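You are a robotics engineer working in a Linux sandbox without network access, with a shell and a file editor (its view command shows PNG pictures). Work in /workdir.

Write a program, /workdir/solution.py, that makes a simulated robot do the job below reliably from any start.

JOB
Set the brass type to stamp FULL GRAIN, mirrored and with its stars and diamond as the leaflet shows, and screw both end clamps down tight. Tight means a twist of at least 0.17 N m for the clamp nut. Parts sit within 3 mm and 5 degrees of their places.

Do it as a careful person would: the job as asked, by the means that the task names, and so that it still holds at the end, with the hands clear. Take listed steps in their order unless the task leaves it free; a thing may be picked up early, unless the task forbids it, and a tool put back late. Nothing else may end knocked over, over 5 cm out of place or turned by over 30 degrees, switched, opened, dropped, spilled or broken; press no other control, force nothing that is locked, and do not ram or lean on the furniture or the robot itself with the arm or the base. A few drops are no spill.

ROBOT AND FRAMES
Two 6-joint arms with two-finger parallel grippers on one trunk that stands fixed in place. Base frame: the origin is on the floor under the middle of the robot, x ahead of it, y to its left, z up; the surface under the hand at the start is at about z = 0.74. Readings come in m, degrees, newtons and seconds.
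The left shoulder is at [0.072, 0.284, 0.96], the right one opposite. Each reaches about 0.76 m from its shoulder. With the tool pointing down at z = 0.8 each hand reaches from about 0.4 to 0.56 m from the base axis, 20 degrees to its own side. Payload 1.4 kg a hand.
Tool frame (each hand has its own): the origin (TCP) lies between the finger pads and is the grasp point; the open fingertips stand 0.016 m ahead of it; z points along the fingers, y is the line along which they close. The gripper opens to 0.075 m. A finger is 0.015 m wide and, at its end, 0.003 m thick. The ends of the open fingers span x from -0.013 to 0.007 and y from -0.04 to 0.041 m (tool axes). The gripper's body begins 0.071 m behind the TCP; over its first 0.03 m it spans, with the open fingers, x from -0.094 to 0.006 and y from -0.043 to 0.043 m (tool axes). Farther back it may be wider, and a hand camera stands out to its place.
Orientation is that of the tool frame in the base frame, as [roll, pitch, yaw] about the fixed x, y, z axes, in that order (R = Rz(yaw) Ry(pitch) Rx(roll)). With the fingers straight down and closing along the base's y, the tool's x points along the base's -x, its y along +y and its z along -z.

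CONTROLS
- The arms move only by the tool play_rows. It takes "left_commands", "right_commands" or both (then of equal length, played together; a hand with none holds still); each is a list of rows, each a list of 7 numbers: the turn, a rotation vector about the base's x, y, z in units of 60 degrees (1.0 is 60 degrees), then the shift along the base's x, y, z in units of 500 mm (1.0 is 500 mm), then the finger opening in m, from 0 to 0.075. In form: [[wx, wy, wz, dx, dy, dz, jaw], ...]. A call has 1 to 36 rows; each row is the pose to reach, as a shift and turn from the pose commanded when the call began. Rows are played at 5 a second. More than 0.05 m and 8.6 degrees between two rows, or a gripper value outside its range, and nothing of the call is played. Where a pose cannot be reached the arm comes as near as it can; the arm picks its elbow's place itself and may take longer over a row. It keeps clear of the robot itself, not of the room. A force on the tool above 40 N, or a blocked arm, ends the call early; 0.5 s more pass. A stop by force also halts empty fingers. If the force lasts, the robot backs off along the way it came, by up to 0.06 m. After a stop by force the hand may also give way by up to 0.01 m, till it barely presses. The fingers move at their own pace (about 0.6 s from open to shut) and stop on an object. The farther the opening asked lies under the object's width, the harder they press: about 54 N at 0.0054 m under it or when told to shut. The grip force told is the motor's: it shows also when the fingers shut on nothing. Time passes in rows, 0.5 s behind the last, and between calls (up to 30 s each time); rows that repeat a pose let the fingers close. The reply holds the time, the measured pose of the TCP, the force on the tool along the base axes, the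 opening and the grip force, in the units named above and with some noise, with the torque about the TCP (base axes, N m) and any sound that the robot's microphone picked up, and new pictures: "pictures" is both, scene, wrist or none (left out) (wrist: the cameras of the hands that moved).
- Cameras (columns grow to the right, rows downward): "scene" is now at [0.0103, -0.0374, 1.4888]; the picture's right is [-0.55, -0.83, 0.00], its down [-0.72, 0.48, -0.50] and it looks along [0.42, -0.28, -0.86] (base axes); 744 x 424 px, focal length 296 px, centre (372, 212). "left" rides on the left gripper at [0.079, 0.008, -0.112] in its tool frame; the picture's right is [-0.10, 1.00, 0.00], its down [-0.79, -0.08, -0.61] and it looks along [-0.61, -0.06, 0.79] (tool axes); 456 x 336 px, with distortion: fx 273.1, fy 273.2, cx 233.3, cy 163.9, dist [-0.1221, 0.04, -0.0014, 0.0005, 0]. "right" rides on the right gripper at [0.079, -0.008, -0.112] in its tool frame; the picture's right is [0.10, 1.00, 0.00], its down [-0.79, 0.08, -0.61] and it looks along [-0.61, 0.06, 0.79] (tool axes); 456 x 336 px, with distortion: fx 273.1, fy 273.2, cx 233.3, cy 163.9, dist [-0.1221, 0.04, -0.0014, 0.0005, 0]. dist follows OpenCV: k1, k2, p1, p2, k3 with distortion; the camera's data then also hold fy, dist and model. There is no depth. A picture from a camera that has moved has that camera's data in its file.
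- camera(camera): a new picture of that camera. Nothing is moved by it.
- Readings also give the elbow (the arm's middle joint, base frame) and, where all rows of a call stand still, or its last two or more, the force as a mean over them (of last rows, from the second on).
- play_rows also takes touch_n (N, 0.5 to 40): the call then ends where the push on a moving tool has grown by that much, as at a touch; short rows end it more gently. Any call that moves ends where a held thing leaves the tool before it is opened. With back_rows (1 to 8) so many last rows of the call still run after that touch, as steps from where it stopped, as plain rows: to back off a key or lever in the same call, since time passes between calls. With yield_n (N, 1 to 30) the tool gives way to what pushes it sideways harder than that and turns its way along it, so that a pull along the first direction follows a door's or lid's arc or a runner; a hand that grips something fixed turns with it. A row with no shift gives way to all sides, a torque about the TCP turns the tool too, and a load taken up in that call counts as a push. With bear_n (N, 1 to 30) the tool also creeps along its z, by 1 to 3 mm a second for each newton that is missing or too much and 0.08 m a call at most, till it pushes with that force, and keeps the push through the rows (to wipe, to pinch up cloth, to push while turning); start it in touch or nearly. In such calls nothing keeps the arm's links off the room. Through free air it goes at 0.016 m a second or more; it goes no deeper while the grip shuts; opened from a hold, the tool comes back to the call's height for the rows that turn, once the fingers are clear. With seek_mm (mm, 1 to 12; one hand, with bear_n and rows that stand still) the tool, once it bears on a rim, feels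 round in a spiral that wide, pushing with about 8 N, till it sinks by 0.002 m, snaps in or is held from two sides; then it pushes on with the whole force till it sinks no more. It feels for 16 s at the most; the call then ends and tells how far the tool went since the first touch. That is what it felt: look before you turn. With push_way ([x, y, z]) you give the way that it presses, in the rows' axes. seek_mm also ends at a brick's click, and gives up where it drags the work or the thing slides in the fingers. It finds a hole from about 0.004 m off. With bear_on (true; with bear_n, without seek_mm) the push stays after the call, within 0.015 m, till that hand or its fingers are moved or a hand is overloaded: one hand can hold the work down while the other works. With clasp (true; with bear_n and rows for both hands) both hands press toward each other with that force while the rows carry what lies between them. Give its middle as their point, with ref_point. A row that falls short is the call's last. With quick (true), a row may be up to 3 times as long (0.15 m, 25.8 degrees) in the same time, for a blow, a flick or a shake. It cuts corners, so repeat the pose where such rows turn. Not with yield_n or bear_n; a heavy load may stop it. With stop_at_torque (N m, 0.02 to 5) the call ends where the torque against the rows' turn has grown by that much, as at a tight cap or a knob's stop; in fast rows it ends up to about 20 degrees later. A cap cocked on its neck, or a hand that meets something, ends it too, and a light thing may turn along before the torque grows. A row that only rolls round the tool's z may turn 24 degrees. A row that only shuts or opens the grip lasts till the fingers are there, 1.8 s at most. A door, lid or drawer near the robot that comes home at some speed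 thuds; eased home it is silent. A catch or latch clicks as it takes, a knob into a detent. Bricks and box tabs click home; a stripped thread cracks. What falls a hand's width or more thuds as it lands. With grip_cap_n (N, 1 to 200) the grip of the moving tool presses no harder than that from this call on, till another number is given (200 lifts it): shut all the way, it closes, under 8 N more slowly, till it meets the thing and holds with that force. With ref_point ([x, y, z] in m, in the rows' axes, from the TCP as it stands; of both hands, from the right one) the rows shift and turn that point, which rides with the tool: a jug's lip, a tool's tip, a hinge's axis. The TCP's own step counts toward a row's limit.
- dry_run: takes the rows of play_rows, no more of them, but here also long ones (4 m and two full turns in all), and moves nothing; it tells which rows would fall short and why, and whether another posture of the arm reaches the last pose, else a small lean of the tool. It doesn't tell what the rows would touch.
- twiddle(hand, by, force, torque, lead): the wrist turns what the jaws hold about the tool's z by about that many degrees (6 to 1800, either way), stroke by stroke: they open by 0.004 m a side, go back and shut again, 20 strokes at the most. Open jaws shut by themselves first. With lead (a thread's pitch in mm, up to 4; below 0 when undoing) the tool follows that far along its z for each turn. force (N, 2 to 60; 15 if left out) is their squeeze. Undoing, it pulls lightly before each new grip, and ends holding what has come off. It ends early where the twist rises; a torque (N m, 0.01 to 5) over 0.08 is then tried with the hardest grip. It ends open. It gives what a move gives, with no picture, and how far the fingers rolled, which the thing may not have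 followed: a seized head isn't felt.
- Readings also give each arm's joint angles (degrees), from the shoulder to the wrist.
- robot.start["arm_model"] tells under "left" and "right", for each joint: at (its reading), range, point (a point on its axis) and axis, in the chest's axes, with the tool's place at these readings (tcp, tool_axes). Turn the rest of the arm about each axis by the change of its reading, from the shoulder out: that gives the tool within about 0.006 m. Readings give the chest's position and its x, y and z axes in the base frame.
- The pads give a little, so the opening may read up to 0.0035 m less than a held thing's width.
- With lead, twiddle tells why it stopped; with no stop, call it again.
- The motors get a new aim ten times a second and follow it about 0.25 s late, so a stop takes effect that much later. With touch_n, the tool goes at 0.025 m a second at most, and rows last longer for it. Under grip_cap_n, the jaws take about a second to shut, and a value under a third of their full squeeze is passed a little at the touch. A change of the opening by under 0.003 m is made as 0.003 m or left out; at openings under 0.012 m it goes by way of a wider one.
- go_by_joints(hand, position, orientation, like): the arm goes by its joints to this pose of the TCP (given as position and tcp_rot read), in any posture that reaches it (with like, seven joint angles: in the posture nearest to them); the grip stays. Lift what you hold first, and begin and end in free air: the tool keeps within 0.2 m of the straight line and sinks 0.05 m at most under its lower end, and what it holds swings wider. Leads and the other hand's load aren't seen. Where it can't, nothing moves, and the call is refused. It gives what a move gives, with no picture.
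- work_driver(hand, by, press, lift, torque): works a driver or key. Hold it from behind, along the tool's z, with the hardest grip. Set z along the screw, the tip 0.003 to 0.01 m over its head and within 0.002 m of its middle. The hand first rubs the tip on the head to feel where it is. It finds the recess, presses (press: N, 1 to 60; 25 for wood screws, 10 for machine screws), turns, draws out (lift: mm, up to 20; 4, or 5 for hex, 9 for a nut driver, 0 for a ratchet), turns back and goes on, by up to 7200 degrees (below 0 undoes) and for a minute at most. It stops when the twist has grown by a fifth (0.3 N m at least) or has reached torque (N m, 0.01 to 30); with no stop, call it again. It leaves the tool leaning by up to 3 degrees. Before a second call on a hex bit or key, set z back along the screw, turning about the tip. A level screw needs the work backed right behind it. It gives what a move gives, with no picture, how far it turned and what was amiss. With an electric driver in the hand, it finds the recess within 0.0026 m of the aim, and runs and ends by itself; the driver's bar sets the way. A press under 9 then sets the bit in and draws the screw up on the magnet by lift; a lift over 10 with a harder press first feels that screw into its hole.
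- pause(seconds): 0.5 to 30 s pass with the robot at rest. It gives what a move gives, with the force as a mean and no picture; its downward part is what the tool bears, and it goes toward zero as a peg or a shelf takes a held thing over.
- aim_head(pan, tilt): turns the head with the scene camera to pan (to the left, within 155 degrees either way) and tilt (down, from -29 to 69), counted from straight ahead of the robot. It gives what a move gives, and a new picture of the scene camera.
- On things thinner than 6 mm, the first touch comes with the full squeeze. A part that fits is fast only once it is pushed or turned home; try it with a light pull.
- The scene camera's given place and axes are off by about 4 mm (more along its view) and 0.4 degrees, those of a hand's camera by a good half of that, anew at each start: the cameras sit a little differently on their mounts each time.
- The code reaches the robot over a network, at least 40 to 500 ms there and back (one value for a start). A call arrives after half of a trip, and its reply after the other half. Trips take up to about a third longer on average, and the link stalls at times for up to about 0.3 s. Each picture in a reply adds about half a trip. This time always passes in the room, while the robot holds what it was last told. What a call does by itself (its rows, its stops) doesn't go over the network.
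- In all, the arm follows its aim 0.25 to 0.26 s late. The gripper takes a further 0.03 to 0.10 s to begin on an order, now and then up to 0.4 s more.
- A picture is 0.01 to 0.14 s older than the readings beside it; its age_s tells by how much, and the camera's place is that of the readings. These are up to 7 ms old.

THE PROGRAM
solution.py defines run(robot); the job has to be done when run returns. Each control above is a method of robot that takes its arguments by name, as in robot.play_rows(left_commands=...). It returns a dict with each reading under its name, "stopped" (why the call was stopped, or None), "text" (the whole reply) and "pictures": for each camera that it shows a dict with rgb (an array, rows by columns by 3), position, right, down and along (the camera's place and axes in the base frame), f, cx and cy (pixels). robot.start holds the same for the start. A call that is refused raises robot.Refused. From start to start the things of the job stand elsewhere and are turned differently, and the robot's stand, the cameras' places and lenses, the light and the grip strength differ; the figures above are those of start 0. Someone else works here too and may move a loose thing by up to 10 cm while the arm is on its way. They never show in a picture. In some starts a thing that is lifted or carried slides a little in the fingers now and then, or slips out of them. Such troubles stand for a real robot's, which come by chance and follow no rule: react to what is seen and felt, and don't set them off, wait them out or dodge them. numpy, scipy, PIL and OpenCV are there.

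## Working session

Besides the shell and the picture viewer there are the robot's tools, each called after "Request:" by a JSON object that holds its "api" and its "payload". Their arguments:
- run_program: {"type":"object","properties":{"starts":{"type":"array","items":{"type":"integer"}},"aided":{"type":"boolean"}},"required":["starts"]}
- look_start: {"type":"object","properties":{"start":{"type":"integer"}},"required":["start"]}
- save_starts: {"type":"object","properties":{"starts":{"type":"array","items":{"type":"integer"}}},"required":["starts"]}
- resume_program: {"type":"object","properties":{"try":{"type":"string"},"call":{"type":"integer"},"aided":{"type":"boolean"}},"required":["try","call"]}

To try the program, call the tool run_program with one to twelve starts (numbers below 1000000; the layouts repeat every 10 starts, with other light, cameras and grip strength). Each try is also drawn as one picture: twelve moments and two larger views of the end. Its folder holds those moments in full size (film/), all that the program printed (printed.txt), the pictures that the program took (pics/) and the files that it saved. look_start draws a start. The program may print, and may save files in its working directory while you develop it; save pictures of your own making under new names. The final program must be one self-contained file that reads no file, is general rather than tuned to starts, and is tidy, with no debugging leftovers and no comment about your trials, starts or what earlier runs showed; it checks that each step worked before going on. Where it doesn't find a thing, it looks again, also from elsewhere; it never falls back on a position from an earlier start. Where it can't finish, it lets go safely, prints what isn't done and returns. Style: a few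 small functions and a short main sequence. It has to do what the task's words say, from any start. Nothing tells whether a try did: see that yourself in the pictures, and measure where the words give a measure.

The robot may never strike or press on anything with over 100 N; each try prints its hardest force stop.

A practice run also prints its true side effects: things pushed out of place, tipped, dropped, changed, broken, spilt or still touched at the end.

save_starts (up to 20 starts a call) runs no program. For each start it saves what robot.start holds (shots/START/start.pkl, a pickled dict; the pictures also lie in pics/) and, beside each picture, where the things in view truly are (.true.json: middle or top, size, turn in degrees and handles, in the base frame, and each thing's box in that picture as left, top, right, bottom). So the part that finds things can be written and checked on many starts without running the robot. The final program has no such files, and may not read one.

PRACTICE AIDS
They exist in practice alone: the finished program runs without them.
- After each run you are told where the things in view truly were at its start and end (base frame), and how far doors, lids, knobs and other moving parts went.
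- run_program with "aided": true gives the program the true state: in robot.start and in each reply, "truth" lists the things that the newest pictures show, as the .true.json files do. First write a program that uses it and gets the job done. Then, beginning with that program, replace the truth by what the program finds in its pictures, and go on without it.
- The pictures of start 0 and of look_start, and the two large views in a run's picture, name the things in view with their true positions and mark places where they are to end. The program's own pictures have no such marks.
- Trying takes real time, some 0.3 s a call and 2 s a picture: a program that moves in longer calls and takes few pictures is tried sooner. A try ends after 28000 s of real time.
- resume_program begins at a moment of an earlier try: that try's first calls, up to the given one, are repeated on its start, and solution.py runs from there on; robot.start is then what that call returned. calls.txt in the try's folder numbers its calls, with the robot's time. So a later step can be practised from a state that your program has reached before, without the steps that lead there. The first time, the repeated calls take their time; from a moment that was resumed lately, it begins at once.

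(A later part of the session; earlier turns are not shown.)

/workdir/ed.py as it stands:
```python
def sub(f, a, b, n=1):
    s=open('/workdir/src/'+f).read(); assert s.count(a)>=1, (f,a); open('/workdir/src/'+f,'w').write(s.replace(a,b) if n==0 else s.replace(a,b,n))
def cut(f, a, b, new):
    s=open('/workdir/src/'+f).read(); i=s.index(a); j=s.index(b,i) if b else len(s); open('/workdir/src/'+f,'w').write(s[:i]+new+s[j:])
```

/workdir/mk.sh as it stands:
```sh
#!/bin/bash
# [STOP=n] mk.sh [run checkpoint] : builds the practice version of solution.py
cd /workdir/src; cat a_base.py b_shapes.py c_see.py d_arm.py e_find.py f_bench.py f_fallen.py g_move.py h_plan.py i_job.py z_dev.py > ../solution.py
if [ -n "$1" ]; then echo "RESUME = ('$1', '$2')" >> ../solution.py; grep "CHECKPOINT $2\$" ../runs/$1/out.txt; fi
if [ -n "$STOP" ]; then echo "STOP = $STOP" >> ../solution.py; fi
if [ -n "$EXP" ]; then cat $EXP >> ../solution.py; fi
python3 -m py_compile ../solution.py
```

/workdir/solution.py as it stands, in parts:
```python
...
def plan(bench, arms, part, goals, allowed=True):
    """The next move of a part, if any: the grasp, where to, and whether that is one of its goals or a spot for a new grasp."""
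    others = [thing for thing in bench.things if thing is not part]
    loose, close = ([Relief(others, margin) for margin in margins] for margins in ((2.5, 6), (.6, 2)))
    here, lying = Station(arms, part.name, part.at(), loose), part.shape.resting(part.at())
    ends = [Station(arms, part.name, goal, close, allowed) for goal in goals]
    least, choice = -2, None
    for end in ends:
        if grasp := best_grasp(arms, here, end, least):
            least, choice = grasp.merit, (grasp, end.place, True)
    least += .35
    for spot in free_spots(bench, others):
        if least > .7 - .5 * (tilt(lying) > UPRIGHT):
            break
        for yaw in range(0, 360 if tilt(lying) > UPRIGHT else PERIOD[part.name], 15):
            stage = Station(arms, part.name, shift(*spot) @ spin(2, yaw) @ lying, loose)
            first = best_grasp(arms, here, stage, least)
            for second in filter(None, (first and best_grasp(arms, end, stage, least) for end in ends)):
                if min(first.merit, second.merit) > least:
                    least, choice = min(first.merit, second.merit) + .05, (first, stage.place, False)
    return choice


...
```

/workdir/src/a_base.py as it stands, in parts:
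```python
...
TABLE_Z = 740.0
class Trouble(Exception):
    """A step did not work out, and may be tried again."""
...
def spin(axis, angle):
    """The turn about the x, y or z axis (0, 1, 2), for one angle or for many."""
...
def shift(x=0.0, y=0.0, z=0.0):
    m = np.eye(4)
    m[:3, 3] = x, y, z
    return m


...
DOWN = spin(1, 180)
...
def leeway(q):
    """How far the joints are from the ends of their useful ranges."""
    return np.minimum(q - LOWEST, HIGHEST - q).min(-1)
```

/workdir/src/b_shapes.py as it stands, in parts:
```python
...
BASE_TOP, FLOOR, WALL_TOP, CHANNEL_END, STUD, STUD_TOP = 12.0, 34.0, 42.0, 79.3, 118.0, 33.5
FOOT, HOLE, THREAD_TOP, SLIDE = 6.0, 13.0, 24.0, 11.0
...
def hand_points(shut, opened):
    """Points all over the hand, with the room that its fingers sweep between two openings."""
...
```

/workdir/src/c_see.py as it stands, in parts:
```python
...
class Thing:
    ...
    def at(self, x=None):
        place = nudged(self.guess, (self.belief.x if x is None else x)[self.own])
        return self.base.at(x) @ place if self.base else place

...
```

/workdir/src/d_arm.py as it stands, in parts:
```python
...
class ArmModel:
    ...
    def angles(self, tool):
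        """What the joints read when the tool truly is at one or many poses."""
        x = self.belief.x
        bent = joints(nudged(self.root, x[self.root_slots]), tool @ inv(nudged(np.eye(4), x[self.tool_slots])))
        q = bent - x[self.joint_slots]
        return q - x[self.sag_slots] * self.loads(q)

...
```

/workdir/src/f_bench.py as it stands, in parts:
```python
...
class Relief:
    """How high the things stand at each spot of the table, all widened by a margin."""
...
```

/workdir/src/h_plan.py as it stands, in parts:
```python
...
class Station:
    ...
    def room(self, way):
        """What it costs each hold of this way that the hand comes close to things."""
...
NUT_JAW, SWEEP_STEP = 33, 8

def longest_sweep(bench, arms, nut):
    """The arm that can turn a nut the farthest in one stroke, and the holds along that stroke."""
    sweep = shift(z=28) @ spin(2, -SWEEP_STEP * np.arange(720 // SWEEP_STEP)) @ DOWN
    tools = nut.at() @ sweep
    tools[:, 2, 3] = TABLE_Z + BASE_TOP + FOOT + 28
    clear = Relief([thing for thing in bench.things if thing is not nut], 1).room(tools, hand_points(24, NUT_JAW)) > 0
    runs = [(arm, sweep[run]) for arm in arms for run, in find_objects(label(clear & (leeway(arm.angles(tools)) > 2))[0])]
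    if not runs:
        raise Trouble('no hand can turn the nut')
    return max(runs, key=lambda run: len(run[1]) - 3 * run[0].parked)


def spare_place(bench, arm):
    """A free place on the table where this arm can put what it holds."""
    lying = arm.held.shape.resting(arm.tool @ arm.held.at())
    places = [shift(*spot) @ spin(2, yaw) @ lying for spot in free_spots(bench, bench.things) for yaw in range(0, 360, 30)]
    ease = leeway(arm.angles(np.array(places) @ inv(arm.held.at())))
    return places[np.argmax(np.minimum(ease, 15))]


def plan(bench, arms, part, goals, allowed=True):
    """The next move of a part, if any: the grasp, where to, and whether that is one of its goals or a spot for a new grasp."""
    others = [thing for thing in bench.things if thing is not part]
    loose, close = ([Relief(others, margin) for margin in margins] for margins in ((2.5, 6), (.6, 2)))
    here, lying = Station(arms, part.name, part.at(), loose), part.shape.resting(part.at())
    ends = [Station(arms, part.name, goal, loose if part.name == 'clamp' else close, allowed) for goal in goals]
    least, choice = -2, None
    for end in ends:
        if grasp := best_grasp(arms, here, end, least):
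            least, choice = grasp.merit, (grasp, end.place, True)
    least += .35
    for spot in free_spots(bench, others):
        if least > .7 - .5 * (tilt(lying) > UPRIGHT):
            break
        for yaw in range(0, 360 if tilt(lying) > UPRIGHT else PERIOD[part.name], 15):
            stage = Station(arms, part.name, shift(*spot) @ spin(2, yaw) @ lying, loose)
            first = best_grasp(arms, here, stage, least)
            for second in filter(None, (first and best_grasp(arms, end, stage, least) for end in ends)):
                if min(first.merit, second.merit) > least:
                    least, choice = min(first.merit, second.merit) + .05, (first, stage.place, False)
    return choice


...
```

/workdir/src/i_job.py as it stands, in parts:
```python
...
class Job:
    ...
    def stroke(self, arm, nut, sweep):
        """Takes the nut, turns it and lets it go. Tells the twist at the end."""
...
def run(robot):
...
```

```bash
cd /workdir && cat src/i_job.py src/z_dev.py
```

```text
# ---------------------------------------------------------------- the job

LOOSE, SNUG = (1.8, 1.3, 3.5, 1.2, 1.2, 1.2), (1, 1, 2.5, 1, 1, 1)  # How well to aim before lowering a part.
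NUT_GRIP = 48  # In N: the pads slip round the nut at about twice the twist asked for, which spares the thread.
TIGHT = .25  # In N m: the twist asked for, the wrist's own friction and a margin.


class Job:
    def __init__(self, robot):
        self.robot, self.bench, self.placed = robot, Bench(), []
        self.arms = [Arm(robot, self.bench, side) for side in ('right', 'left')]

    def use(self, arm):
        for other in self.arms:
            if other is not arm:
                other.park()
        return arm

    def prepare(self):
        for arm in self.arms:
            arm.measure_mount(self.robot.start['pictures'][arm.side])
        self.survey()
        for arm in self.arms[::-1]:
            self.calibrate(arm)

    def calibrate(self, arm):
        """Looks at the whole holder from postures that differ as much as they can, till three looks agree."""
        holder, postures, agreed = self.bench.holder, [], 0
        for distance in 310, 270, 240, 330, 290, 250, 310, 270, 240:
            tools = np.array([tool for _, tool in arm.vantages((holder.at() @ shift(z=WALL_TOP))[:3, 3], [distance], [0], (-.2, -.3))])
            if not len(tools):
                continue
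            corners = apply(inv(tools @ arm.nominal_mount) @ holder.at(), holder.shape.at[::10])
            side, row = abs(corners[..., 0]) / corners[..., 2], corners[..., 1] / corners[..., 2]
            framed = ((side < .75) & (row > -.52) & (row < np.where(side < .2, .2, -.05))).mean(1)
            q = arm.angles(tools)
            k = np.argmax(300 * framed + np.min([norm(q - old, axis=1) for old in postures] + [100 - np.arange(len(q))], 0))
            postures.append(q[k])
            self.use(arm).travel(tools[k])
            arm.look()
            agreed = agreed + 1 if holder.seen else 0
            if agreed == 3:
                arm.calibrated = True
                return
            if not agreed:
                arm.forget()

    def inspect(self, spot, face=(0, 0, 1)):
        """Looks at a spot with the camera that gets the best view of it, if one can."""
        options = [(merit - 3 * arm.parked, arm, tool) for arm in self.arms if arm.calibrated
                   for merit, tool in arm.vantages(spot, (170, 210, 260), (-.35, 0, .35), (-.25, -.4), face)[:3]]
        for _, arm, tool in sorted(options, key=lambda option: -option[0]):
            if arm.route(tool) is not None:
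                self.use(arm).travel(tool)
                return arm.look()

    def examine(self, view, spot, warm):
        """Looks at a patch from all round, to find out whether a missing part has fallen there, and how."""
        bench, sights = self.bench, [sight(self.bench, view, warm)]
        for side in range(0, 360, 90):
            if bench.missing() and (view := self.inspect(spot, .75 * (spin(2, side) @ spin(1, 60))[:3, 2])):
                sights.append(sight(bench, view, warm))
        names = [name for name in sorted(bench.missing()) if is_warm(name) == warm]
        if len(sights) > 2 and 0 < len(names) < 3:
            cover, place, name = max(((*fallen_pose(sights, name, spot), name) for name in names), key=lambda found: found[0])
            log('FALLEN', name, cover, place[:3, 3], place[2, :3], heading(place))
            if cover > .65 and far(place[:3, 3], [thing.at()[:3, 3] for thing in bench.named(name)]):
                bench.things.append(Thing(bench.belief, name, place, [2, 2, .1, .05, .05, 3]))

    def survey(self):
        for arm in self.arms:
            arm.park()
        self.bench.overview(self.robot.camera(camera='scene')['pictures']['scene'])

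    def search(self):
        """Looks at patches that nothing explains, and then all over the table, till all parts are known."""
        bench = self.bench
        for more in None, self.survey, bench.doubt_everything:
            aimed, examined = [], []
            if more and bench.missing():
                more()
            while bench.missing() and (fresh := [spot for spot in bench.hints if far(spot, aimed)]):
                aimed.append(fresh[0])
                view = self.inspect(fresh[0])
                for point, warm in bench.patches if view else ():
                    if norm(point - fresh[0]) < 45 and warm in map(is_warm, bench.missing()) and far(point, examined):
                        examined.append(point)
                        self.examine(view, point, warm)
        if bench.missing():
            raise Hopeless(f'{", ".join(sorted(bench.missing()))} not found')

    def pick(self, part, grasp):
        """Takes a part, and tells by how much the jaws have turned it."""
        arm, name, expected = self.use(grasp.arm), part.name, part.at()
        arm.jaw = grasp.width + JAW_ROOM
        arm.travel(shift(z=50) @ expected @ grasp.hold)
        for height, within in (26, 2.5), (0, 1.5), (0, 1.5):
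            part.loosen([.5, .5, 0, 0, 0, .5])
            arm.look()
            if not part.seen and height > 0:
                self.bench.lose(part)
            if part not in self.bench.named(name) or norm(between(expected, part.at())) > 10:
                raise Trouble(f'the {name} is not where it was')
            arm.settle(shift(z=height) @ part.at() @ grasp.hold, within)
        miss = between(inv(grasp.hold), inv(arm.tool) @ part.at())
        arm.grip(0)
        turn = turn_in_jaws(part.shape, grasp, arm.opening)
        log('grip error', miss, 'opening', arm.opening, grasp.width, turn is not None and round(heading(turn)))
        if turn is None:
            self.bench.lose(part)
            raise Trouble(f'the fingers missed the {name}')
        skew = 8 if name != 'nut' and 5 < heading(grasp.hold @ spin(2, 90)) % 90 < 85 else .5
        part.put(nudged(inv(grasp.hold), miss * (1, 0, 1, 0, 1, 0)) @ turn, [.6, .4, .6, skew, .5, skew], arm)
        arm.held, before = part, part.at()
        arm.line(shift(z=25) @ arm.tool, 10)
        arm.look()
        log('in hand', part.seen, between(before, part.at()))
        return turn

    def release(self, arm, place, sigma, base=None):
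        part, arm.held = arm.held, None
        if tilt(place) > UPRIGHT:
            self.bench.lose(part)
        part.put(place, sigma, base=base)
        self.retreat(arm)

    def retreat(self, arm):
        """Lifts the hand clear, open unless it carries a part."""
        arm.grip(0 if arm.held else arm.opening + JAW_ROOM, grip_cap_n=200)
        arm.line(shift(z=30) @ arm.tool, 8)
        arm.look()

    def set_down(self, arm, place):
        part = arm.held
        arm.travel(shift(z=30) @ place @ inv(part.at()))
        arm.look()
        arm.line(shift(z=8) @ place @ inv(part.at()), 8)
        arm.bear(6)
        log('set down', between(place, arm.tool @ part.at()))
        self.release(arm, place, [3, 3, .1, .05, .05, 2 * (part.name != 'nut')])

    def offset(self, arm, goal):
        return between(goal, inv(self.bench.holder.at()) @ arm.tool @ arm.held.at())

    def tool_for(self, arm, goal):
        return self.bench.holder.at() @ goal @ inv(arm.held.at())

    def align(self, arm, goal, within=LOOSE):
        """Brings the held part to a pose in the holder's frame, by sight."""
        for _ in range(10):
            arm.look()
            error = self.offset(arm, goal)
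            log('align', error)
            if (abs(error) < within).all():
                return
            arm.settle(self.tool_for(arm, goal), .3, 1)

    def lower(self, arm, goal, height, entry, within=LOOSE):
        """Lowers the held part from a height over its goal till it bears; again if it stays on the entry."""
        aim = shift(z=height) @ goal
        for _ in range(4):
            self.align(arm, aim, within)
            arm.bear(height)
            log('down', self.offset(arm, goal), arm.reply[arm.side + '_contact_force'])
            if self.offset(arm, goal)[2] < entry:
                return
            arm.look()
            aim = shift(*-.7 * self.offset(arm, goal)[:2]) @ aim
            arm.line(self.tool_for(arm, shift(z=height - self.offset(arm, goal)[2]) @ inv(self.bench.holder.at()) @ arm.tool @ arm.held.at()), 5)
        raise Trouble(f'the {arm.held.name} does not go down into its place')

    def hover(self, arm, goal):
        arm.travel(self.tool_for(arm, shift(z=12) @ goal))
        arm.held.loosen([.3, .1, .3, .1, .3, .1])
        arm.look()
        arm.settle(self.tool_for(arm, shift(z=2) @ goal), tries=1)

    def confirm(self, part):
        """Makes sure that a part is to be seen where it was put."""
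        for lean in 0, 30, -30:
            if not part.seen:
                self.inspect(apply(part.at(), part.shape.middle), (self.bench.holder.at() @ spin(0, lean))[:3, 2])
        if not part.seen:
            self.bench.lose(part)
            raise Trouble(f'the {part.name} is not in its place')

    def seat_type(self, arm, goal):
        part, holder, beside = arm.held, self.bench.holder, shift(-5.5) @ goal
        self.hover(arm, shift(z=29) @ beside)
        self.lower(arm, beside, 29, 4)
        floor = arm.tool[2, 3]
        for _ in range(8):
            error, lift = self.offset(arm, goal), np.clip(floor + 1 - arm.tool[2, 3], -1, 2)
            log('slide', error, arm.reply[arm.side + '_contact_force'])
            if error[0] > -.3:
                break
            arm.line(shift(*holder.at()[:3, 0] * (.4 - .7 * error[0]) + (0, 0, lift)) @ arm.tool, .8)
        for other in self.bench.things:
            if other.base:
                other.loosen([1, 0, 0, 0, 0, 0])
        self.release(arm, goal, [1.5, .3, .2, .5, .5, 1], holder)
        log('placed', part.seen, between(goal, inv(holder.at()) @ part.at()))
        self.confirm(part)

    def seat_clamp(self, arm, goal):
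        """Pushes the row together with the clamp, lowers that over its stud and lets it slide home."""
        part, holder, height = arm.held, self.bench.holder, STUD_TOP - BASE_TOP - SLIDE + 6
        self.hover(arm, shift(z=height) @ goal @ shift(7))
        self.align(arm, shift(z=height) @ goal @ shift(7))
        self.lower(arm, goal, height, height - 9, SNUG)
        self.release(arm, shift(z=-SLIDE) @ goal, [.3, .3, 1, 3, 1, 1], holder)
        log('placed', part.seen, between(shift(z=-SLIDE) @ goal, inv(holder.at()) @ part.at()))

    def seat_nut(self, arm, goal):
        start = shift(z=THREAD_TOP - BASE_TOP - FOOT) @ goal
        self.hover(arm, shift(z=15) @ start)
        self.lower(arm, start, 15, 5, SNUG)
        self.release(arm, start, [.2, .2, .5, .1, .1, 0], self.bench.holder)

    def tighten(self, nut):
        """Turns a nut stroke by stroke, till two strokes in a row end with the full twist."""
        arm, sweep = longest_sweep(self.bench, self.arms, nut)
        log('sweep', arm.side, len(sweep), nut.seen)
        arm.jaw, twists = NUT_JAW, [0, 0]
        self.use(arm).travel(shift(z=30) @ nut.at() @ sweep[0])
        arm.look()
        arm.settle(shift(z=16) @ nut.at() @ sweep[0], 1.5)
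        for _ in range(10 * 360 // SWEEP_STEP // len(sweep) + 3):
            twists.append(self.stroke(arm, nut, sweep))
            if min(twists[-2:]) > TIGHT:
                log('TIGHT', twists[-4:], nut.guess[2, 3])
                return self.retreat(arm)
            arm.follow(nut.at() @ sweep[::-2])
        raise Hopeless('the nut does not get tight')

    def stroke(self, arm, nut, sweep):
        """Takes the nut, turns it and lets it go. Tells the twist at the end."""
        arm.look()
        arm.settle(nut.at() @ sweep[0], 1.5, 3)
        e0 = between(nut.at() @ sweep[0], arm.tool)
        arm.grip(0, grip_cap_n=NUT_GRIP)
        if abs(arm.opening - 24) > 2:
            self.retreat(arm)
            self.confirm(nut)
            raise Trouble('the fingers missed the nut')
        arm.follow(nut.at() @ sweep[[*range(len(sweep)), -1]])
        twist = arm.twist
        log('stroke', e0[:3], between(nut.at() @ sweep[-1], arm.tool), 'z', round(nut.guess[2, 3], 1), arm.twist, nut.seen, arm.reply[arm.side + '_grasp_force'])
        nut.guess[2, 3] = max(nut.guess[2, 3] - (len(sweep) - 1) * SWEEP_STEP / 360, BASE_TOP + FOOT)
        arm.grip(NUT_JAW, grip_cap_n=200)
        return twist

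    def recover(self):
        """Gets both hands empty and clear of the table."""
        for arm in self.arms:
            if not arm.parked:
                self.retreat(arm)
            if arm.held:
                self.set_down(arm, spare_place(self.bench, arm))

    def attempt(self, action):
        """Does a step, and begins it anew after a mishap."""
        for again in range(8):
            try:
                if again:
                    self.recover()
                return action()
            except (Trouble, self.robot.Refused) as trouble:
                log('TROUBLE', trouble)
                reason = trouble
        raise Hopeless(reason)

    def fetch(self, name, goal):
        """Gets a part into a hand, held so that it can go to its goal."""
        bench, square = self.bench, PITCHES == 0 if name == 'nut' else YAWS % 180 == 0
        for _ in range(6):
            self.search()
            part = max((part for part in bench.named(name) if not part.base), key=lambda part: tilt(part.at()) > UPRIGHT)
            holder = bench.holder.at()
            goals = [holder @ goal @ spin(2, turn) for turn in range(0, 360, PERIOD[name])]
            move = plan_righting(bench, self.arms, part) if tilt(part.at()) > UPRIGHT else plan(bench, self.arms, part, goals, square)
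            if not move:
                bench.lose(part)
                raise Trouble(f'no hand can move the {name}')
            grasp, place, final = move
            log('PLAN', name, grasp.arm.side, f'merit {grasp.merit:.2f} width {grasp.width}', 'tilt', round(tilt(part.at() @ grasp.hold @ DOWN)), round(tilt(place @ grasp.hold @ DOWN)), grasp.hold[:3, 3], 'final' if final else six(inv(holder) @ place))
            turn = self.pick(part, grasp)
            if final:
                return grasp.arm, inv(holder) @ place
            self.set_down(grasp.arm, place @ turn if tilt(place) < UPRIGHT else place)
        raise Trouble(f'the {name} cannot be held the right way')

    def seated(self, name, goal):
        place = self.bench.holder.at() @ goal
        return [part for part in self.bench.named(name) if part.base and norm((part.at() - place)[:2, 3]) < 6.5]

    def fit_part(self, name, goal):
        if not self.seated(name, goal):
            {'clamp': self.seat_clamp, 'nut': self.seat_nut}.get(name, self.seat_type)(*self.fetch(name, goal))
        if name == 'nut':
            self.tighten(*self.seated(name, goal))


def steps():
    """The parts in their order, with their places in the holder's frame."""
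    edge = sum(TYPES[name][0] for name in TEXT) / 2
    for name in TEXT:
        yield name, shift(edge - TYPES[name][0] / 2, 0, FLOOR)
        edge -= TYPES[name][0]
    for end in 0, 180:
        yield 'clamp', spin(2, end) @ shift(STUD - HOLE, 0, BASE_TOP + SLIDE)
    for end in 0, 180:
        yield 'nut', spin(2, end) @ shift(STUD, 0, BASE_TOP + FOOT)


def run(robot):
    job = Job(robot)
    if not restore(job):
        job.attempt(job.prepare)
    for name, goal in list(steps())[len(job.placed):]:
        checkpoint(job)
        job.attempt(lambda: job.fit_part(name, goal))
        job.placed.append(name)
    job.survey()
    log('FINISHED')

# ================================================================ development harness
import pickle, time, traceback, os, sys
np.set_printoptions(precision=2, suppress=True, linewidth=200)
DEV = dict(truth={}, n=0, calls=0, log=None, last=None, out='.', pics=True)
def log(*a):
    DEV['log'].write(f"[{DEV['calls']}] " + ' '.join(map(str, a)) + '\n'); DEV['log'].flush()
def tname(n):
    return {'end clamp': 'clamp', 'clamp nut': 'nut', 'star type': 'star', 'diamond type': 'diamond'}.get(n, n[7].upper() if n.startswith('letter') else n)
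def truth_pose(t):
    return shift(t['centre'][0] * 1000, t['centre'][1] * 1000, t['foot_top_z'][0] * 1000) @ spin(2, t['yaw'])
class Recorder:
    def __init__(s, robot, old=()):
        s.robot, s.calls, s.old, s.Refused = robot, [], list(old), getattr(robot, 'Refused', RuntimeError)
        s.start = s.old.pop(0)[2] if s.old else robot.start
        s.calls.append(('start', {}, dict(s.start)))
    def __getattr__(s, name):
        def f(**k):
            DEV['calls'] += 1
            if s.old:
                n, k0, r = s.old.pop(0)
                if n != name: raise SystemExit(f'replay mismatch {n} {name} at {DEV["calls"]}')
            elif s.robot is None: raise SystemExit('end of replay')
            else: r = dict(getattr(s.robot, name)(**k))
            s.calls.append((name, k, r))
            if r.get('truth'): DEV['last'] = r['truth']
            if r.get('stopped'): log('  STOPPED', name, r['stopped'])
            return r
        return f
def overlay(view, things, s=2):
    im = np.clip(view.colour * .6, 0, 1)[:250, :, ::-1] ** (1 / 2.2)
    im = cv2.resize((im * 255).astype(np.uint8), None, fx=s, fy=s, interpolation=cv2.INTER_CUBIC)
    for t in things:
        if t.arm not in (None, view.arm) or t.name in ('chest', 'surroundings'): continue
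        P = view.relative(t, t.belief.x)
        for u in edges(view, t.shape, P, view.bodies(things, t))[0]:
            cv2.circle(im, tuple(((u + .5) * s - .5).round().astype(int)), 0, (0, 255, 0) if t.seen else (0, 0, 255), -1)
        m = apply(P, t.shape.middle)
        if m[2] > 30 and t.shape.radius < 40: cv2.putText(im, t.name, tuple(np.int32(view.pixels(m[None])[0] * s + (14, -14))), 0, .5, (255, 0, 0) if t.seen else (0, 0, 255), 1)
    cv2.putText(im, str(DEV['calls']), (4, 16), 0, .6, (0, 0, 255), 2)
    return im
def versus(thing, truths):
    if thing.name not in PARTS: return ''
    P = thing.arm.tool @ thing.at() if thing.arm else thing.at()
    mid = apply(P, np.array([0, 0, {'nut': 11, 'clamp': 17}.get(thing.name, 11.5)]))
    c = [(norm(d), d, t) for t in truths or () if tname(t['name']) == thing.name for d in [mid - np.multiply(t['centre'], 1000)]]
    if not c: return ''
    _, d, t = min(c, key=lambda c: c[0]); p = PERIOD[thing.name]
    return f"({d[0]:.1f},{d[1]:.1f},{d[2]:.1f},y{(heading(P) - t['yaw'] + p / 2) % p - p / 2:.0f},t{np.degrees(np.arccos(min(1, P[2, 2]))):.0f}/{t['tilt']})"
_observe = Bench.observe
def observe(self, view):
    t0, old = time.process_time(), list(self.things)
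    _observe(self, view)
    log('look', view.arm.side, f'{time.process_time() - t0:.1f}s', ' '.join(('+' if t not in old else '') + t.name + ('*' if t.arm else '') + ('' if t.seen else '?') + versus(t, DEV['last']) for t in self.things if t.seen is not None and (t.seen is False or t not in old or t.arm or t.name == 'holder' or DEV.get('all'))),
        *['-' + t.name for t in old if t not in self.things])
    if DEV['pics']: cv2.imwrite(f"{DEV['out']}/o{DEV['calls']:04d}.jpg", overlay(view, self.things))
Bench.observe = observe
def report(job):
    H = job.bench.holder.at()
    for t in job.bench.things: log(t.name, six(inv(H) @ t.at()))
    for a in job.arms: log(a.side, a.belief.x[a.slots])
RESUME = STOP = None
def checkpoint(job, tag=None):
    B, tag = job.bench, tag or len(job.placed)
    things = [dict(vars(t), belief=None, shape=None, arm=t.arm and t.arm.side, base=bool(t.base)) for t in B.things]
    arms = [{k: v for k, v in vars(a).items() if k not in ('belief', 'robot', 'bench', 'reply', 'held')} for a in job.arms]
    pickle.dump((B.belief.x, B.belief.cov, B.hints, things, arms, job.placed, DEV['calls']), open(f"{DEV['out']}/ck{tag}.pkl", 'wb'))
    log('CHECKPOINT', tag)
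    if tag == STOP: raise Hopeless('stop')
_recover = Job.recover
def recover(job):
    checkpoint(job, f"t{DEV['calls']}")
    _recover(job)
Job.recover = recover
def restore(job):
    if not RESUME: return False
    B = job.bench
    B.belief.x, B.belief.cov, B.hints, things, arms, job.placed, DEV['calls'] = pickle.load(open(f'/workdir/runs/{RESUME[0]}/ck{RESUME[1]}.pkl', 'rb'))
    B.things = []
    for a, d in zip(job.arms, arms): vars(a).update(d)
    for d in things:
        t = Thing.__new__(Thing); vars(t).update(d); t.belief, t.shape = B.belief, SHAPES[t.name]; B.things.append(t)
        if t.arm:
            t.arm = job.arms[t.arm == 'left']; t.arm.held = t
            if t.arm.opening < 2 or 'left the tool' in (job.robot.start.get('stopped') or ''): B.lose(t); t.arm.held = None
    B.holder = B.named('holder')[0]
    for t in B.things: t.base = B.holder if t.base else None
    if 'experiment' in globals(): experiment(job); raise Hopeless('experiment over')
    if str(RESUME[1]).startswith('t'): _recover(job)
    return True
_run = run
def run(robot, old=()):
    DEV['log'] = open(DEV['out'] + '/out.txt', 'w')
    rec = Recorder(robot, old)
    try: _run(rec)
    except Hopeless as e: log('HOPELESS', e); print('HOPELESS', e)
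    except Exception: log(traceback.format_exc()[-700:]); print(traceback.format_exc()[-100:])
    finally:
        if robot is not None: pickle.dump(rec.calls, open('calls.pkl', 'wb'))
```

```bash
cd /workdir && cat t18.py && cat ov.sh lg.sh && nproc && free -g
```

```text
from t16 import *
from multiprocessing import Pool
cv2.setNumThreads(1)
def one(s):
    B,arms=world(s); H=B.holder.at(); o=[]; T0=time.time(); u=77.5
    jobs=[]
    for n in TEXT: w=TYPES[n][0]; jobs.append((n,H@shift(u-w/2,0,FLOOR))); u-=w
    jobs+=[('clamp',H@spin(2,a)@shift(STUD-HOLE,0,BASE_TOP+SLIDE)) for a in(0,180)]+[('nut',H@spin(2,a)@shift(STUD,0,BASE_TOP+FOOT)) for a in(0,180)]
    done=[]
    for n,G in jobs:
        t=[x for x in B.named(n) if x not in done][0]; txt=n+':'
        for k in range(3 if n in('clamp','nut') or ALL else 0):
            m=plan(B,arms,t,[G@spin(2,a) for a in range(0,360,PERIOD[n])],PITCHES==0 if n=='nut' else YAWS%180==0)
            if not m: txt+='FAIL'; break
            g,P,fin=m
            sk=(heading(g.hold@DOWN@spin(2,90))+45)%90-45
            txt+=f"{g.arm.side[0]}{tilt0(P@g.hold)}"+(f"s{sk:.0f}" if abs(sk)>1 and n!='nut' else '')+f"({g.merit:.1f})"; t.put(P,[0]*6)
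            if fin: break
        t.put(G@shift(z=-SLIDE*(n=='clamp')),[0]*6); done.append(t)
        if n=='nut': a,sw=longest_sweep(B,arms,t); txt+=f' {a.side[0]}{len(sw)}'
        if txt[-1]!=':': o.append(txt)
    return f'{s} {time.time()-T0:.0f}s '+' '.join(o)
ALL=len(sys.argv)>1
if __name__=='__main__':
    for r in Pool(2).imap(one,range(10)): print(r,flush=True)
#!/bin/bash
# ov.sh run : short overview
for d in /workdir/runs/$1*; do echo "== $d"; grep -h 'TROUBLE\|FALLEN\|slid \|HOPELESS\|FINISHED\|TIGHT\|Error\|placed False\|STOPPED' $d/out.txt | grep -v 'torque\|twist' | cut -c1-${2:-130} | head -${3:-25}; done
#!/bin/bash
# lg.sh run [from-pattern] : the log without routine looks
awk "/${2:-PLAN}/{p=1} p" /workdir/runs/$1*/out.txt | grep -v 'look [a-z]* [0-9.]*s *\(holder\)\?\( \?[a-zA-Z]*\*\)\? *$' | grep -v 'changed by as much' | cut -c1-${3:-170}
2
               total        used        free      shared  buff/cache   available
Mem:               3           0           3           0           0           3
Swap:              0           0           0
```

```bash
cd /workdir && cat t16.py | head -40; python3 - <<'E'
from ed import *
sub('src/h_plan.py',"""    loose, close = ([Relief(others, margin) for margin in margins] for margins in ((2.5, 6), (.6, 2)))""",
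"""    tight = (1.7, 3) if part.name == 'clamp' else (.6, 2)
    loose, close = ([Relief(others, margin) for margin in margins] for margins in ((2.5, 6), tight))""")
sub('src/h_plan.py',"goal, loose if part.name == 'clamp' else close, allowed)","goal, close, allowed)")
E
./mk.sh && time python3 t18.py
```

```text
from dev import *
import json,glob,time,sys
S=load('a_base','b_shapes','c_see','d_arm','e_find','f_bench','g_move','h_plan'); globals().update({k:v for k,v in vars(S).items() if k[0]!='_'})
def tname(n): return {'end clamp': 'clamp', 'clamp nut': 'nut', 'star type': 'star', 'diamond type': 'diamond'}.get(n, n[7].upper() if n.startswith('letter') else n)
HP={0:(430,-308,-135),1:(468,29,-90),2:(471,-19,-90),3:(521,33,-90),4:(396,-272,-135),5:(470,29,-90),6:(472,34,-90),7:(480,34,-90),8:(472,35,-90),9:(480,32,-90)}
BD={0:(245,30,0),4:(258,10,2),7:(287,50,0)}
LF={0:(17,240,-1),1:(0,232,4),2:(0,234,-3),3:(-43,254,.6),4:(-68,234,3),5:(65,214,7.6),6:(6,217,-1.5),7:(26,219,1),8:(7,245,-1.4),9:(60,227,2)}
def world(s):
    B=Bench(); H=shift(*HP[s][:2],740)@spin(2,HP[s][2]); add=lambda n,P:B.things.append(Thing(B.belief,n,P,[0]*6))
    add('holder',H); B.holder=B.things[-1]; add('surroundings',H)
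    for n,p in(('board',BD.get(s,(245,30,0))),('leaflet',LF[s])): add(n,H@shift(*p[:2])@spin(2,p[2]))
    T={}
    for r in pickle.load(open(f'runs/008_start{s}/log.pkl','rb')):
        for t in r.get('truth') or (): T[t['name'],tuple(t['centre'])]=t
    for t in T.values():
        if t['foot_top_z'][0]<.745 and tname(t['name']) in SHAPES: add(tname(t['name']),shift(t['centre'][0]*1000,t['centre'][1]*1000,740)@spin(2,t['yaw']))
    class R: start=pickle.load(open(f'shots/{s}/start.pkl','rb'))
    return B,[Arm(R,B,h) for h in('right','left')]
def tilt0(T): return round(np.degrees(np.arctan2(-T[2,0],-T[2,2])))
if __name__=='__main__':
  for s in range(10):
    B,arms=world(s); t0=time.time(); o=[]
    for t in B.things[5:]:
        others=[x for x in B.things if x is not t]
        g=best(grasps(arms,t.name,[(t.at(),(Relief(others,2.5),Relief(others,6)))]))
        if g.merit<1.35: o.append(f"{t.name}{np.int32(t.at()[:2,3])}:{g.merit:.2f}"+(f"/{g.arm.side[0]}{tilt(t.at()@g.hold)}" if g.arm else ''))
    print(s,len(B.things)-5,f'{time.time()-t0:.0f}s',*o)
0 33s clamp:r16(1.1)r32(0.3) clamp:r24(0.7)r-4(0.3) nut:r20(1.0)r0(1.1) r30 nut:r0(1.1) r30
1 27s clamp:l0(1.1)r32(0.3) clamp:r40s15(0.3)l32(0.3) nut:l0(1.1)r0(1.1) r30 nut:r32(0.9)l0(1.1) l29
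2 35s clamp:l0(1.1)r24(0.3) clamp:l8(1.1)l24(0.3) nut:l0(1.1)r0(1.1) r29 nut:l0(1.1) l30
3 24s clamp:l-8(1.1)r24(0.3) clamp:l32(0.3) nut:r0(0.6) r6 nut:l0(1.1) l12
4 22s clamp:r36(0.5)r32(0.3) clamp:r-4(0.3) nut:r0(1.1) r30 nut:r0(1.1) r30
5 32s clamp:l0(1.1)r32(0.3) clamp:l28(1.0)l24(0.3) nut:r0(1.1) r30 nut:l0(1.1) l29
6 20s clamp:r36(0.2) clamp:r36(0.9)l24(0.3) nut:r0(1.1) r30 nut:l0(1.1) l30
7 21s clamp:l0(1.1)r32(0.3) clamp:l32(0.2) nut:r0(1.1) r30 nut:l0(1.1) l30
8 32s clamp:r0(1.1)r32(0.3) clamp:l24(1.0)l32(0.3) nut:l36(0.9)r0(1.1) r30 nut:l0(1.1) l30
9 25s clamp:l0(1.1)r32(0.3) clamp:l-4(0.1) nut:l20(1.0)r0(1.1) r30 nut:l0(1.1) l30Traceback (most recent call last):
  File "<stdin>", line 2, in <module>
  File "/workdir/ed.py", line 2, in sub
    s=open('/workdir/src/'+f).read(); assert s.count(a)>=1, (f,a); open('/workdir/src/'+f,'w').write(s.replace(a,b) if n==0 else s.replace(a,b,n))
      ~~~~^^^^^^^^^^^^^^^^^^^
FileNotFoundError: [Errno 2] No such file or directory: '/workdir/src/src/h_plan.py'

real	2m21.596s
user	4m27.716s
sys	0m1.113s
```

```bash
cd /workdir && python3 - <<'E'
from ed import *
sub('h_plan.py',"""def plan(bench, arms, part, goals, allowed=True):""","""def plan(bench, arms, part, goals, allowed=True, floor=0):""")
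sub('h_plan.py',"""    loose, close = ([Relief(others, margin) for margin in margins] for margins in ((2.5, 6), (.6, 2)))""",
"""    loose, close = [Relief(others, margin) for margin in (2.5, 6)], [Relief(others, margin, floor) for margin in (.6, 2)]""")
sub('h_plan.py',"goal, loose if part.name == 'clamp' else close, allowed)","goal, close, allowed)")
sub('i_job.py',"plan(bench, self.arms, part, goals, square)","plan(bench, self.arms, part, goals, square, 41 * (name == 'clamp'))")
E
sed -i "s/else YAWS%180==0)/else YAWS%180==0,41*(n=='clamp'))/" t18.py
./mk.sh && time python3 t18.py
```

```text
0 10s clamp:r16(1.1)r-4(0.4) clamp:r24(0.7)r0(0.7) nut:r20(1.0)r0(1.1) r30 nut:r0(1.1) r30
1 10s clamp:l24(0.2) clamp:r40s15(0.3)l24(0.4) nut:l0(1.1)r0(1.1) r30 nut:r32(0.9)l0(1.1) l29
2 16s clamp:l0(1.1)r-8(0.4) clamp:l8(1.1)l24(0.4) nut:l0(1.1)r0(1.1) r29 nut:l0(1.1) l30
3 9s clamp:l-8(1.1)r24(0.4) clamp:l24(0.4) nut:r0(0.6) r6 nut:l0(1.1) l12
4 4s clamp:r36(0.9)r-4(0.4) clamp:r0(0.7) nut:r0(1.1) r30 nut:r0(1.1) r30
5 12s clamp:l0(1.1)r24(0.4) clamp:l28(1.0)l-8(0.4) nut:r0(1.1) r30 nut:l0(1.1) l29
6 10s clamp:r36(0.2) clamp:r36(0.9)l-8(0.5) nut:r0(1.1) r30 nut:l0(1.1) l30
7 10s clamp:l28(0.0) clamp:l28(0.3) nut:r0(1.1) r30 nut:l0(1.1) l30
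8 11s clamp:l24(0.2) clamp:l24(1.0)l-8(0.5) nut:l36(0.9)r0(1.1) r30 nut:l0(1.1) l30
9 8s clamp:l0(1.1)r24(0.4) clamp:l-8(0.5) nut:l20(1.0)r0(1.1) r30 nut:l0(1.1) l30
real	0m54.407s
user	1m39.978s
sys	0m0.813s
```

```bash
cd /workdir && python3 - <<'E'
from ed import *
cut('h_plan.py',"def longest_sweep","def spare_place",'''def longest_sweep(bench, arms, nut):
    """The arm that can turn a nut the farthest in one stroke, and the holds along that stroke."""
    relief, runs = Relief([thing for thing in bench.things if thing is not nut], 1), []
    for lean, arm in itertools.product((0, 14, -14), arms):
        sweep = shift(z=17) @ spin(2, -SWEEP_STEP * np.arange(720 // SWEEP_STEP)) @ spin(1, lean) @ DOWN @ shift(z=-11)
        tools = shift(z=TABLE_Z + BASE_TOP + FOOT - nut.at()[2, 3]) @ nut.at() @ sweep
        usable = (relief.room(tools, hand_points(24, NUT_JAW)) > 0) & (leeway(arm.angles(tools)) > 2)
        runs += [(len(sweep[run]) - 3 * arm.parked - abs(lean) / 2, arm, sweep[run]) for run, in find_objects(label(usable)[0])]
    if not runs:
        raise Trouble('no hand can turn the nut')
    return max(runs, key=lambda run: run[0])[1:]


''')
E
cat ed.py; grep -n -A14 "def longest_sweep" src/h_plan.py | tail -5
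sed -i "s/txt+=f' {a.side\[0\]}{len(sw)}'/txt+=f' {a.side[0]}{len(sw)}@{round(tilt(sw[0]@DOWN))}'/" t18.py
./mk.sh && time python3 t18.py | sed 's/clamp[^ ]* //g'
```

```text
def sub(f, a, b, n=1):
    s=open('/workdir/src/'+f).read(); assert s.count(a)>=1, (f,a); open('/workdir/src/'+f,'w').write(s.replace(a,b) if n==0 else s.replace(a,b,n))
def cut(f, a, b, new):
    s=open('/workdir/src/'+f).read(); i=s.index(a); j=s.index(b,i) if b else len(s); open('/workdir/src/'+f,'w').write(s[:i]+new+s[j:])
110-    return max(runs, key=lambda run: run[0])[1:]
111-
112-
113-def spare_place(bench, arm):
114-    """A free place on the table where this arm can put what it holds."""
0 9s nut:r20(1.0)r0(1.1) r30@0 nut:r0(1.1) r30@0
1 10s nut:l0(1.1)r0(1.1) r30@0 nut:r32(0.9)l0(1.1) l29@0
2 15s nut:l0(1.1)r0(1.1) r29@0 nut:l0(1.1) l30@0
3 9s nut:r0(0.6) r28@14 nut:l0(1.1) l28@14
4 4s nut:r0(1.1) r30@0 nut:r0(1.1) r30@0
5 12s nut:r0(1.1) r30@0 nut:l0(1.1) l29@0
6 11s nut:r0(1.1) r30@0 nut:l0(1.1) l30@0
7 10s nut:r0(1.1) r30@0 nut:l0(1.1) l30@0
8 11s nut:l36(0.9)r0(1.1) r30@0 nut:l0(1.1) l30@0
9 8s nut:l20(1.0)r0(1.1) r30@0 nut:l0(1.1) l30@0
real	0m52.878s
user	1m38.541s
sys	0m0.856s
```

```bash
cd /workdir && ./mk.sh 034_start3 12; ls runs | tail -8; cat runs/034_start3/calls.txt | sed -n '548,553p' | cut -c1-150
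```

```text
[550] CHECKPOINT 12
031_start1
031_start2
032_start0
033_start0
034_start2
034_start3
035_start2
036_start2
548 1161.6 s play_rows
549 1163.0 s play_rows
550 1163.0 s camera
551 1167.3 s play_rows
552 1172.9 s play_rows
553 1173.0 s camera
```

Request:
{"api": "resume_program", "payload": {"try": "034_start3", "call": 550, "aided": true}}

```text
start 3: the program ran to its end; ended at 1986 s after 296 calls; force stops 0; side effects: none; picture: runs/037_start3/film.png
truly, at the start (base frame, m): star type middle [0.611, 0.107, 0.752], turned -45.0 degrees; letter f type middle [0.353, -0.252, 0.752], turned 140.0 degrees; letter u type middle [0.353, -0.18, 0.752], turned 128.0 degrees; letter l type middle [0.416, 0.015, 0.752], turned 135.0 degrees; letter l type middle [0.597, 0.032, 0.752], turned -156.0 degrees; diamond type middle [0.493, -0.338, 0.752], turned -80.0 degrees; letter g type middle [0.336, -0.067, 0.752], turned 25.0 degrees; letter r type middle [0.567, -0.033, 0.752], turned 8.0 degrees; letter a type middle [0.694, -0.236, 0.752], turned -83.0 degrees; letter i type middle [0.672, -0.297, 0.752], turned 120.0 degrees; letter n type middle [0.695, -0.074, 0.752], turned 55.0 degrees; star type middle [0.646, -0.003, 0.752], turned 96.0 degrees; end clamp middle [0.466, 0.336, 0.757], turned -126.0 degrees; end clamp middle [0.429, 0.173, 0.757], turned -151.0 degrees; clamp nut middle [0.449, 0.067, 0.751], turned -95.0 degrees; clamp nut middle [0.465, 0.253, 0.751], turned 9.0 degrees
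truly, at the end (base frame, m): star type middle [0.52, 0.102, 0.786], turned -90.0 degrees; letter f type middle [0.52, -0.029, 0.786], turned -90.0 degrees; letter u type middle [0.52, -0.016, 0.786], turned -90.0 degrees; letter l type middle [0.52, 0.011, 0.786], turned -90.0 degrees; letter l type middle [0.52, -0.002, 0.786], turned -90.0 degrees; diamond type middle [0.52, 0.022, 0.786], turned 90.0 degrees; letter g type middle [0.52, 0.034, 0.786], turned -90.0 degrees; letter r type middle [0.52, 0.049, 0.786], turned -90.0 degrees; letter a type middle [0.52, 0.065, 0.786], turned -90.0 degrees; letter n type middle [0.52, 0.088, 0.786], turned -90.0 degrees; star type middle [0.52, -0.042, 0.786], turned 90.0 degrees; end clamp middle [0.52, 0.135, 0.769], turned 91.0 degrees; end clamp middle [0.52, -0.075, 0.769], turned -90.0 degrees; clamp nut middle [0.52, -0.088, 0.769], turned -127.0 degrees; clamp nut middle [0.52, 0.147, 0.769], turned 69.0 degrees; painted tab middle [0.482, 0.438, 0.757], turned -85.0 degrees
```

```bash
cd /workdir && ./ov.sh 037 && ./lg.sh 037_start3 PLAN 150 | head -90
```

```text
== /workdir/runs/037_start3
[606] placed False [ 0.  0.  0.  0. -0.  0.]
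[718] TIGHT [0.02, 0.11, 0.47, 0.44] 18.0
[823]   STOPPED play_rows stopped in row 18 (left hand): the held thing left the tool; the commanded pose is now the measured one
[840] TIGHT [0.41, -0.04, 0.36, 0.28] 18.0
[846] FINISHED
[550] PLAN clamp right merit -0.11 width 22 tilt 40 40 [-12.12  -0.    37.63] final
[561] look right 0.5s holder star?(5.6,2.5,-0.2,y-0,t1/0)
[562] grip error [-0.2   0.55 -0.54 -0.1  -0.04  0.04] opening 21.1 22 0
[564] look right 0.5s holder clamp*(4.9,3.0,0.4,y0,t1/1)
[564] in hand True [-0.09  0.35 -0.04  0.17  0.12  0.3 ]
[568] look right 1.0s holder clamp*(4.9,3.0,-1.2,y1,t0/1)
[570] look right 1.1s holder clamp*(4.9,1.7,0.3,y0,t1/1)
[570] align [-0.41 -0.47  0.62 -0.2  -0.49  0.43]
[571] look right 1.1s holder clamp*(5.0,1.4,0.5,y0,t1/1) star?(5.5,2.5,-0.2,y-1,t1/0)
[571] align [ 6.91 -0.43  0.83 -0.2  -0.79  0.4 ]
[573] look right 0.6s holder I?(4.9,2.5,-0.1,y1,t2/0) clamp*(5.3,1.0,0.2,y0,t0/1) star?(5.5,2.5,-0.2,y-1,t1/0)
[573] align [ 1.17  1.    1.52  0.22 -0.07  0.04]
[575] look right 0.6s holder clamp*(5.0,1.3,-0.1,y-0,t0/1)
[575] align [ 0.87  0.71  1.19  0.07 -0.09 -0.08]
[576] down [-0.36  0.09 -8.11 -0.23  0.33  0.01] [-0.8, -1.9, 3.9]
[579] look right 0.8s holder star?(5.5,2.5,-0.2,y-1,t1/0)
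[579] placed True [ 0.01  0.17 -1.02  0.37 -0.35 -0.41]
[579] CHECKPOINT 13
[579] PLAN clamp left merit -0.02 width 22 tilt 16 16 [-13.5  -0.   38.6] final
[589] grip error [-0.79 -0.2   0.02 -0.02 -0.05  0.12] opening 21.1 22 0
[591] look left 0.2s clamp*(5.3,5.4,0.2,y-0,t0/0)
[591] in hand True [-0.02 -0.14 -0.05 -0.09  0.03  0.01]
[595] look left 0.6s holder clamp*(5.9,1.8,-1.0,y-0,t0/0)
[597] look left 0.6s holder clamp*(5.6,1.6,-1.9,y-0,t0/0)
[597] align [ 1.53  0.23  2.36 -0.07  0.03 -0.01]
[598] look left 0.6s holder clamp*(5.6,1.6,-1.8,y-0,t0/0)
[598] align [-5.5   0.23  2.39 -0.02  0.03  0.  ]
[600] look left 0.7s holder clamp*(5.0,1.2,-1.6,y-0,t0/0)
[600] align [-2.08 -0.35 -0.37 -0.08  0.11 -0.06]
[602] look left 0.6s holder clamp*(5.7,1.4,-1.5,y-0,t0/1)
[602] align [-0.27 -0.67 -0.3   0.16  0.01 -0.13]
[603] down [ 0.28 -1.08 -9.87  0.22 -0.12 -0.2 ] [0.6, -0.3, 0.0]
[606] look left 0.8s holder clamp?(5.4,2.1,0.3,y-1,t0/0)
[606] placed False [ 0.  0.  0.  0. -0.  0.]
[606] CHECKPOINT 14
[606] PLAN nut right merit 0.51 width 24 tilt 0 0 [-0.  0. 26.] final
[619] grip error [-0.03  0.47 -0.54 -0.06 -0.04 -0.  ] opening 23.5 24 0
[621] look right 0.5s holder nut*?(5.1,2.4,-0.5,y4,t0/0)
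[621] in hand False [ 0.  0.  0.  0.  0. -0.]
[625] look right 0.4s holder nut*(5.6,2.4,0.7,y4,t1/0)
[627] look right 0.4s holder nut*(5.2,2.6,0.8,y4,t0/1)
[627] align [-0.36 -0.12  0.6  -0.18 -0.29  0.38]
[628] down [-0.72 -0.46 -0.05 -0.16 -0.22  0.4 ] [2.2, 0.2, 4.4]
[631] sweep right 28 True
[635] look right 0.5s holder board?
[637] look right 0.4s holder board?
[642] stroke [-0.57 -0.35  0.95] [-0.34 -0.12  0.   -0.   -0.44  0.68] z 24.0 0.02 True 48.0
[648] stroke [-0.89 -0.7   0.4 ] [-0.52  0.2  -0.6   0.02 -0.51  0.7 ] z 23.4 0.06 True 48.3
[655] stroke [0.32 0.72 1.19] [-0.57 -0.22 -1.16  0.11 -0.09  0.51] z 22.8 0.03 True 43.1
[662] stroke [-0.35  0.44 -0.79] [-0.62  0.4  -1.41 -0.21  0.29  0.53] z 22.2 0.05 True 48.0
[668] stroke [-0.41  1.23  0.11] [-0.81 -0.8  -1.84 -0.25 -0.28  0.56] z 21.6 0.05 True 47.3
[676] stroke [2.1  0.85 2.33] [ 0.22 -0.23  1.29 -0.09  0.34  0.73] z 21.0 0.07 True 46.9
[683] stroke [1.02 0.23 0.67] [-0.45  0.8  -0.22 -0.07  0.34  0.33] z 20.4 0.03 True 48.2
[686] look right 0.4s holder board?
[689] stroke [ 0.26  1.35 -0.12] [-0.13 -0.02 -0.3  -0.16  0.44  0.4 ] z 19.8 0.03 True 45.2
[696] stroke [0.23 0.31 1.07] [-0.31 -1.2   0.07 -0.41 -0.05  0.51] z 19.2 0.02 True 43.9
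[699] look right 0.4s holder board?
[702] stroke [-0.2   1.17 -0.83] [-0.67 -1.69 -2.38 -0.61  0.16  1.06] z 18.6 0.11 True 48.3
[709] stroke [-0.71  0.24 -0.4 ] [ 0.14 -2.25  1.03 -0.72  0.41  3.2 ] z 18.0 0.47 True 47.5
[717] stroke [-1.24 -0.64 -1.68] [-0.35 -2.28 -0.83 -0.74 -0.28  2.86] z 18.0 0.44 True 46.3
[718] TIGHT [0.02, 0.11, 0.47, 0.44] 18.0
[721] CHECKPOINT 15
[721] PLAN nut left merit 1.00 width 24 tilt 0 0 [-0.  0. 26.] final
[724] look left 0.8s holder clamp?(5.3,3.1,-1.1,y-1,t2/0)
[730] grip error [ 0.62 -0.37  0.61 -0.11 -0.15  0.11] opening 23.8 24 0
[732] look left 0.3s holder nut*(3.4,4.1,1.8,y6,t1/0)
[732] in hand True [ 0.55  0.07 -0.59  0.09 -0.78 -0.02]
[736] look left 0.4s holder nut*(5.2,1.9,1.8,y6,t1/1)
[738] look left 0.4s holder nut*(4.6,2.0,3.4,y7,t0/2)
[738] align [ 1.04 -0.77  2.13 -0.22  0.42  0.57]
[740] look left 0.5s holder nut*(5.2,1.8,3.3,y6,t1/3)
[740] align [0.25 0.9  0.99 0.13 0.55 0.21]
[741] down [ 1.19 -0.16  2.27 -0.13  0.3   0.19] [-3.7, 1.4, 3.7]
[744] sweep left 28 True
[753] stroke [ 0.19 -0.48  1.35] [-0.06  0.1   0.52  0.55  0.36  0.57] z 24.0 -0.01 True 46.6
[759] stroke [-0.32  0.73 -0.4 ] [-0.82 -0.39 -1.11 -0.21 -0.25  0.5 ] z 23.4 0.04 True 48.1
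[765] stroke [-0.93 -0.01 -0.33] [-0.51 -0.36 -1.36 -0.35 -0.12  0.8 ] z 22.8 0.06 True 48.0
[771] stroke [-0.84  0.11 -0.61] [-0.87 -0.44 -1.65 -0.38  0.28  0.51] z 22.2 0.07 True 48.2
[777] stroke [ 0.08  1.02 -0.45] [-0.92 -0.41 -1.12 -0.21  0.16  0.72] z 21.6 0.04 True 43.6
[783] stroke [0.6  0.74 0.46] [-0.52 -0.17 -0.23  0.11  0.55  0.4 ] z 21.0 0.06 True 47.8
[789] stroke [ 0.36  0.93 -0.92] [-1.04  0.3  -1.68 -0.01  0.04  0.53] z 20.4 0.02 True 47.6
[795] stroke [ 1.05 -0.28  0.08] [-0.27 -0.08 -1.44 -0.39  0.2   0.94] z 19.8 0.03 True 47.5
[802] stroke [0.14 0.24 0.16] [-0.55 -0.49 -0.57  0.09  0.46  0.43] z 19.2 0.06 True 48.4
[809] stroke [ 0.88  0.63 -0.2 ] [-0.06 -0.35 -0.67  0.13  0.33  0.36] z 18.6 0.06 True 48.0
[816] stroke [ 1.22  0.14 -0.79] [-0.89 -0.49 -0.37 -0.16  0.79  2.76] z 18.0 0.41 True 48.4
[823]   STOPPED play_rows stopped in row 18 (left hand): the held thing left the tool; the commanded pose is now the measured one
[823] stroke [ 0.58 -0.3   0.73] [ 12.58 -12.73   2.25  -5.31  -0.34  84.91] z 18.0 -0.04 True 0.0
[831] stroke [-0.42  0.45 -0.5 ] [-1.4  -2.03 -0.29  0.06  0.89  2.42] z 18.0 0.36 True 43.8
[839] stroke [-0.56  0.53 -1.52] [-1.14 -1.14 -0.24 -0.22  0.29  2.2 ] z 18.0 0.28 True 47.1
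[840] TIGHT [0.41, -0.04, 0.36, 0.28] 18.0
```

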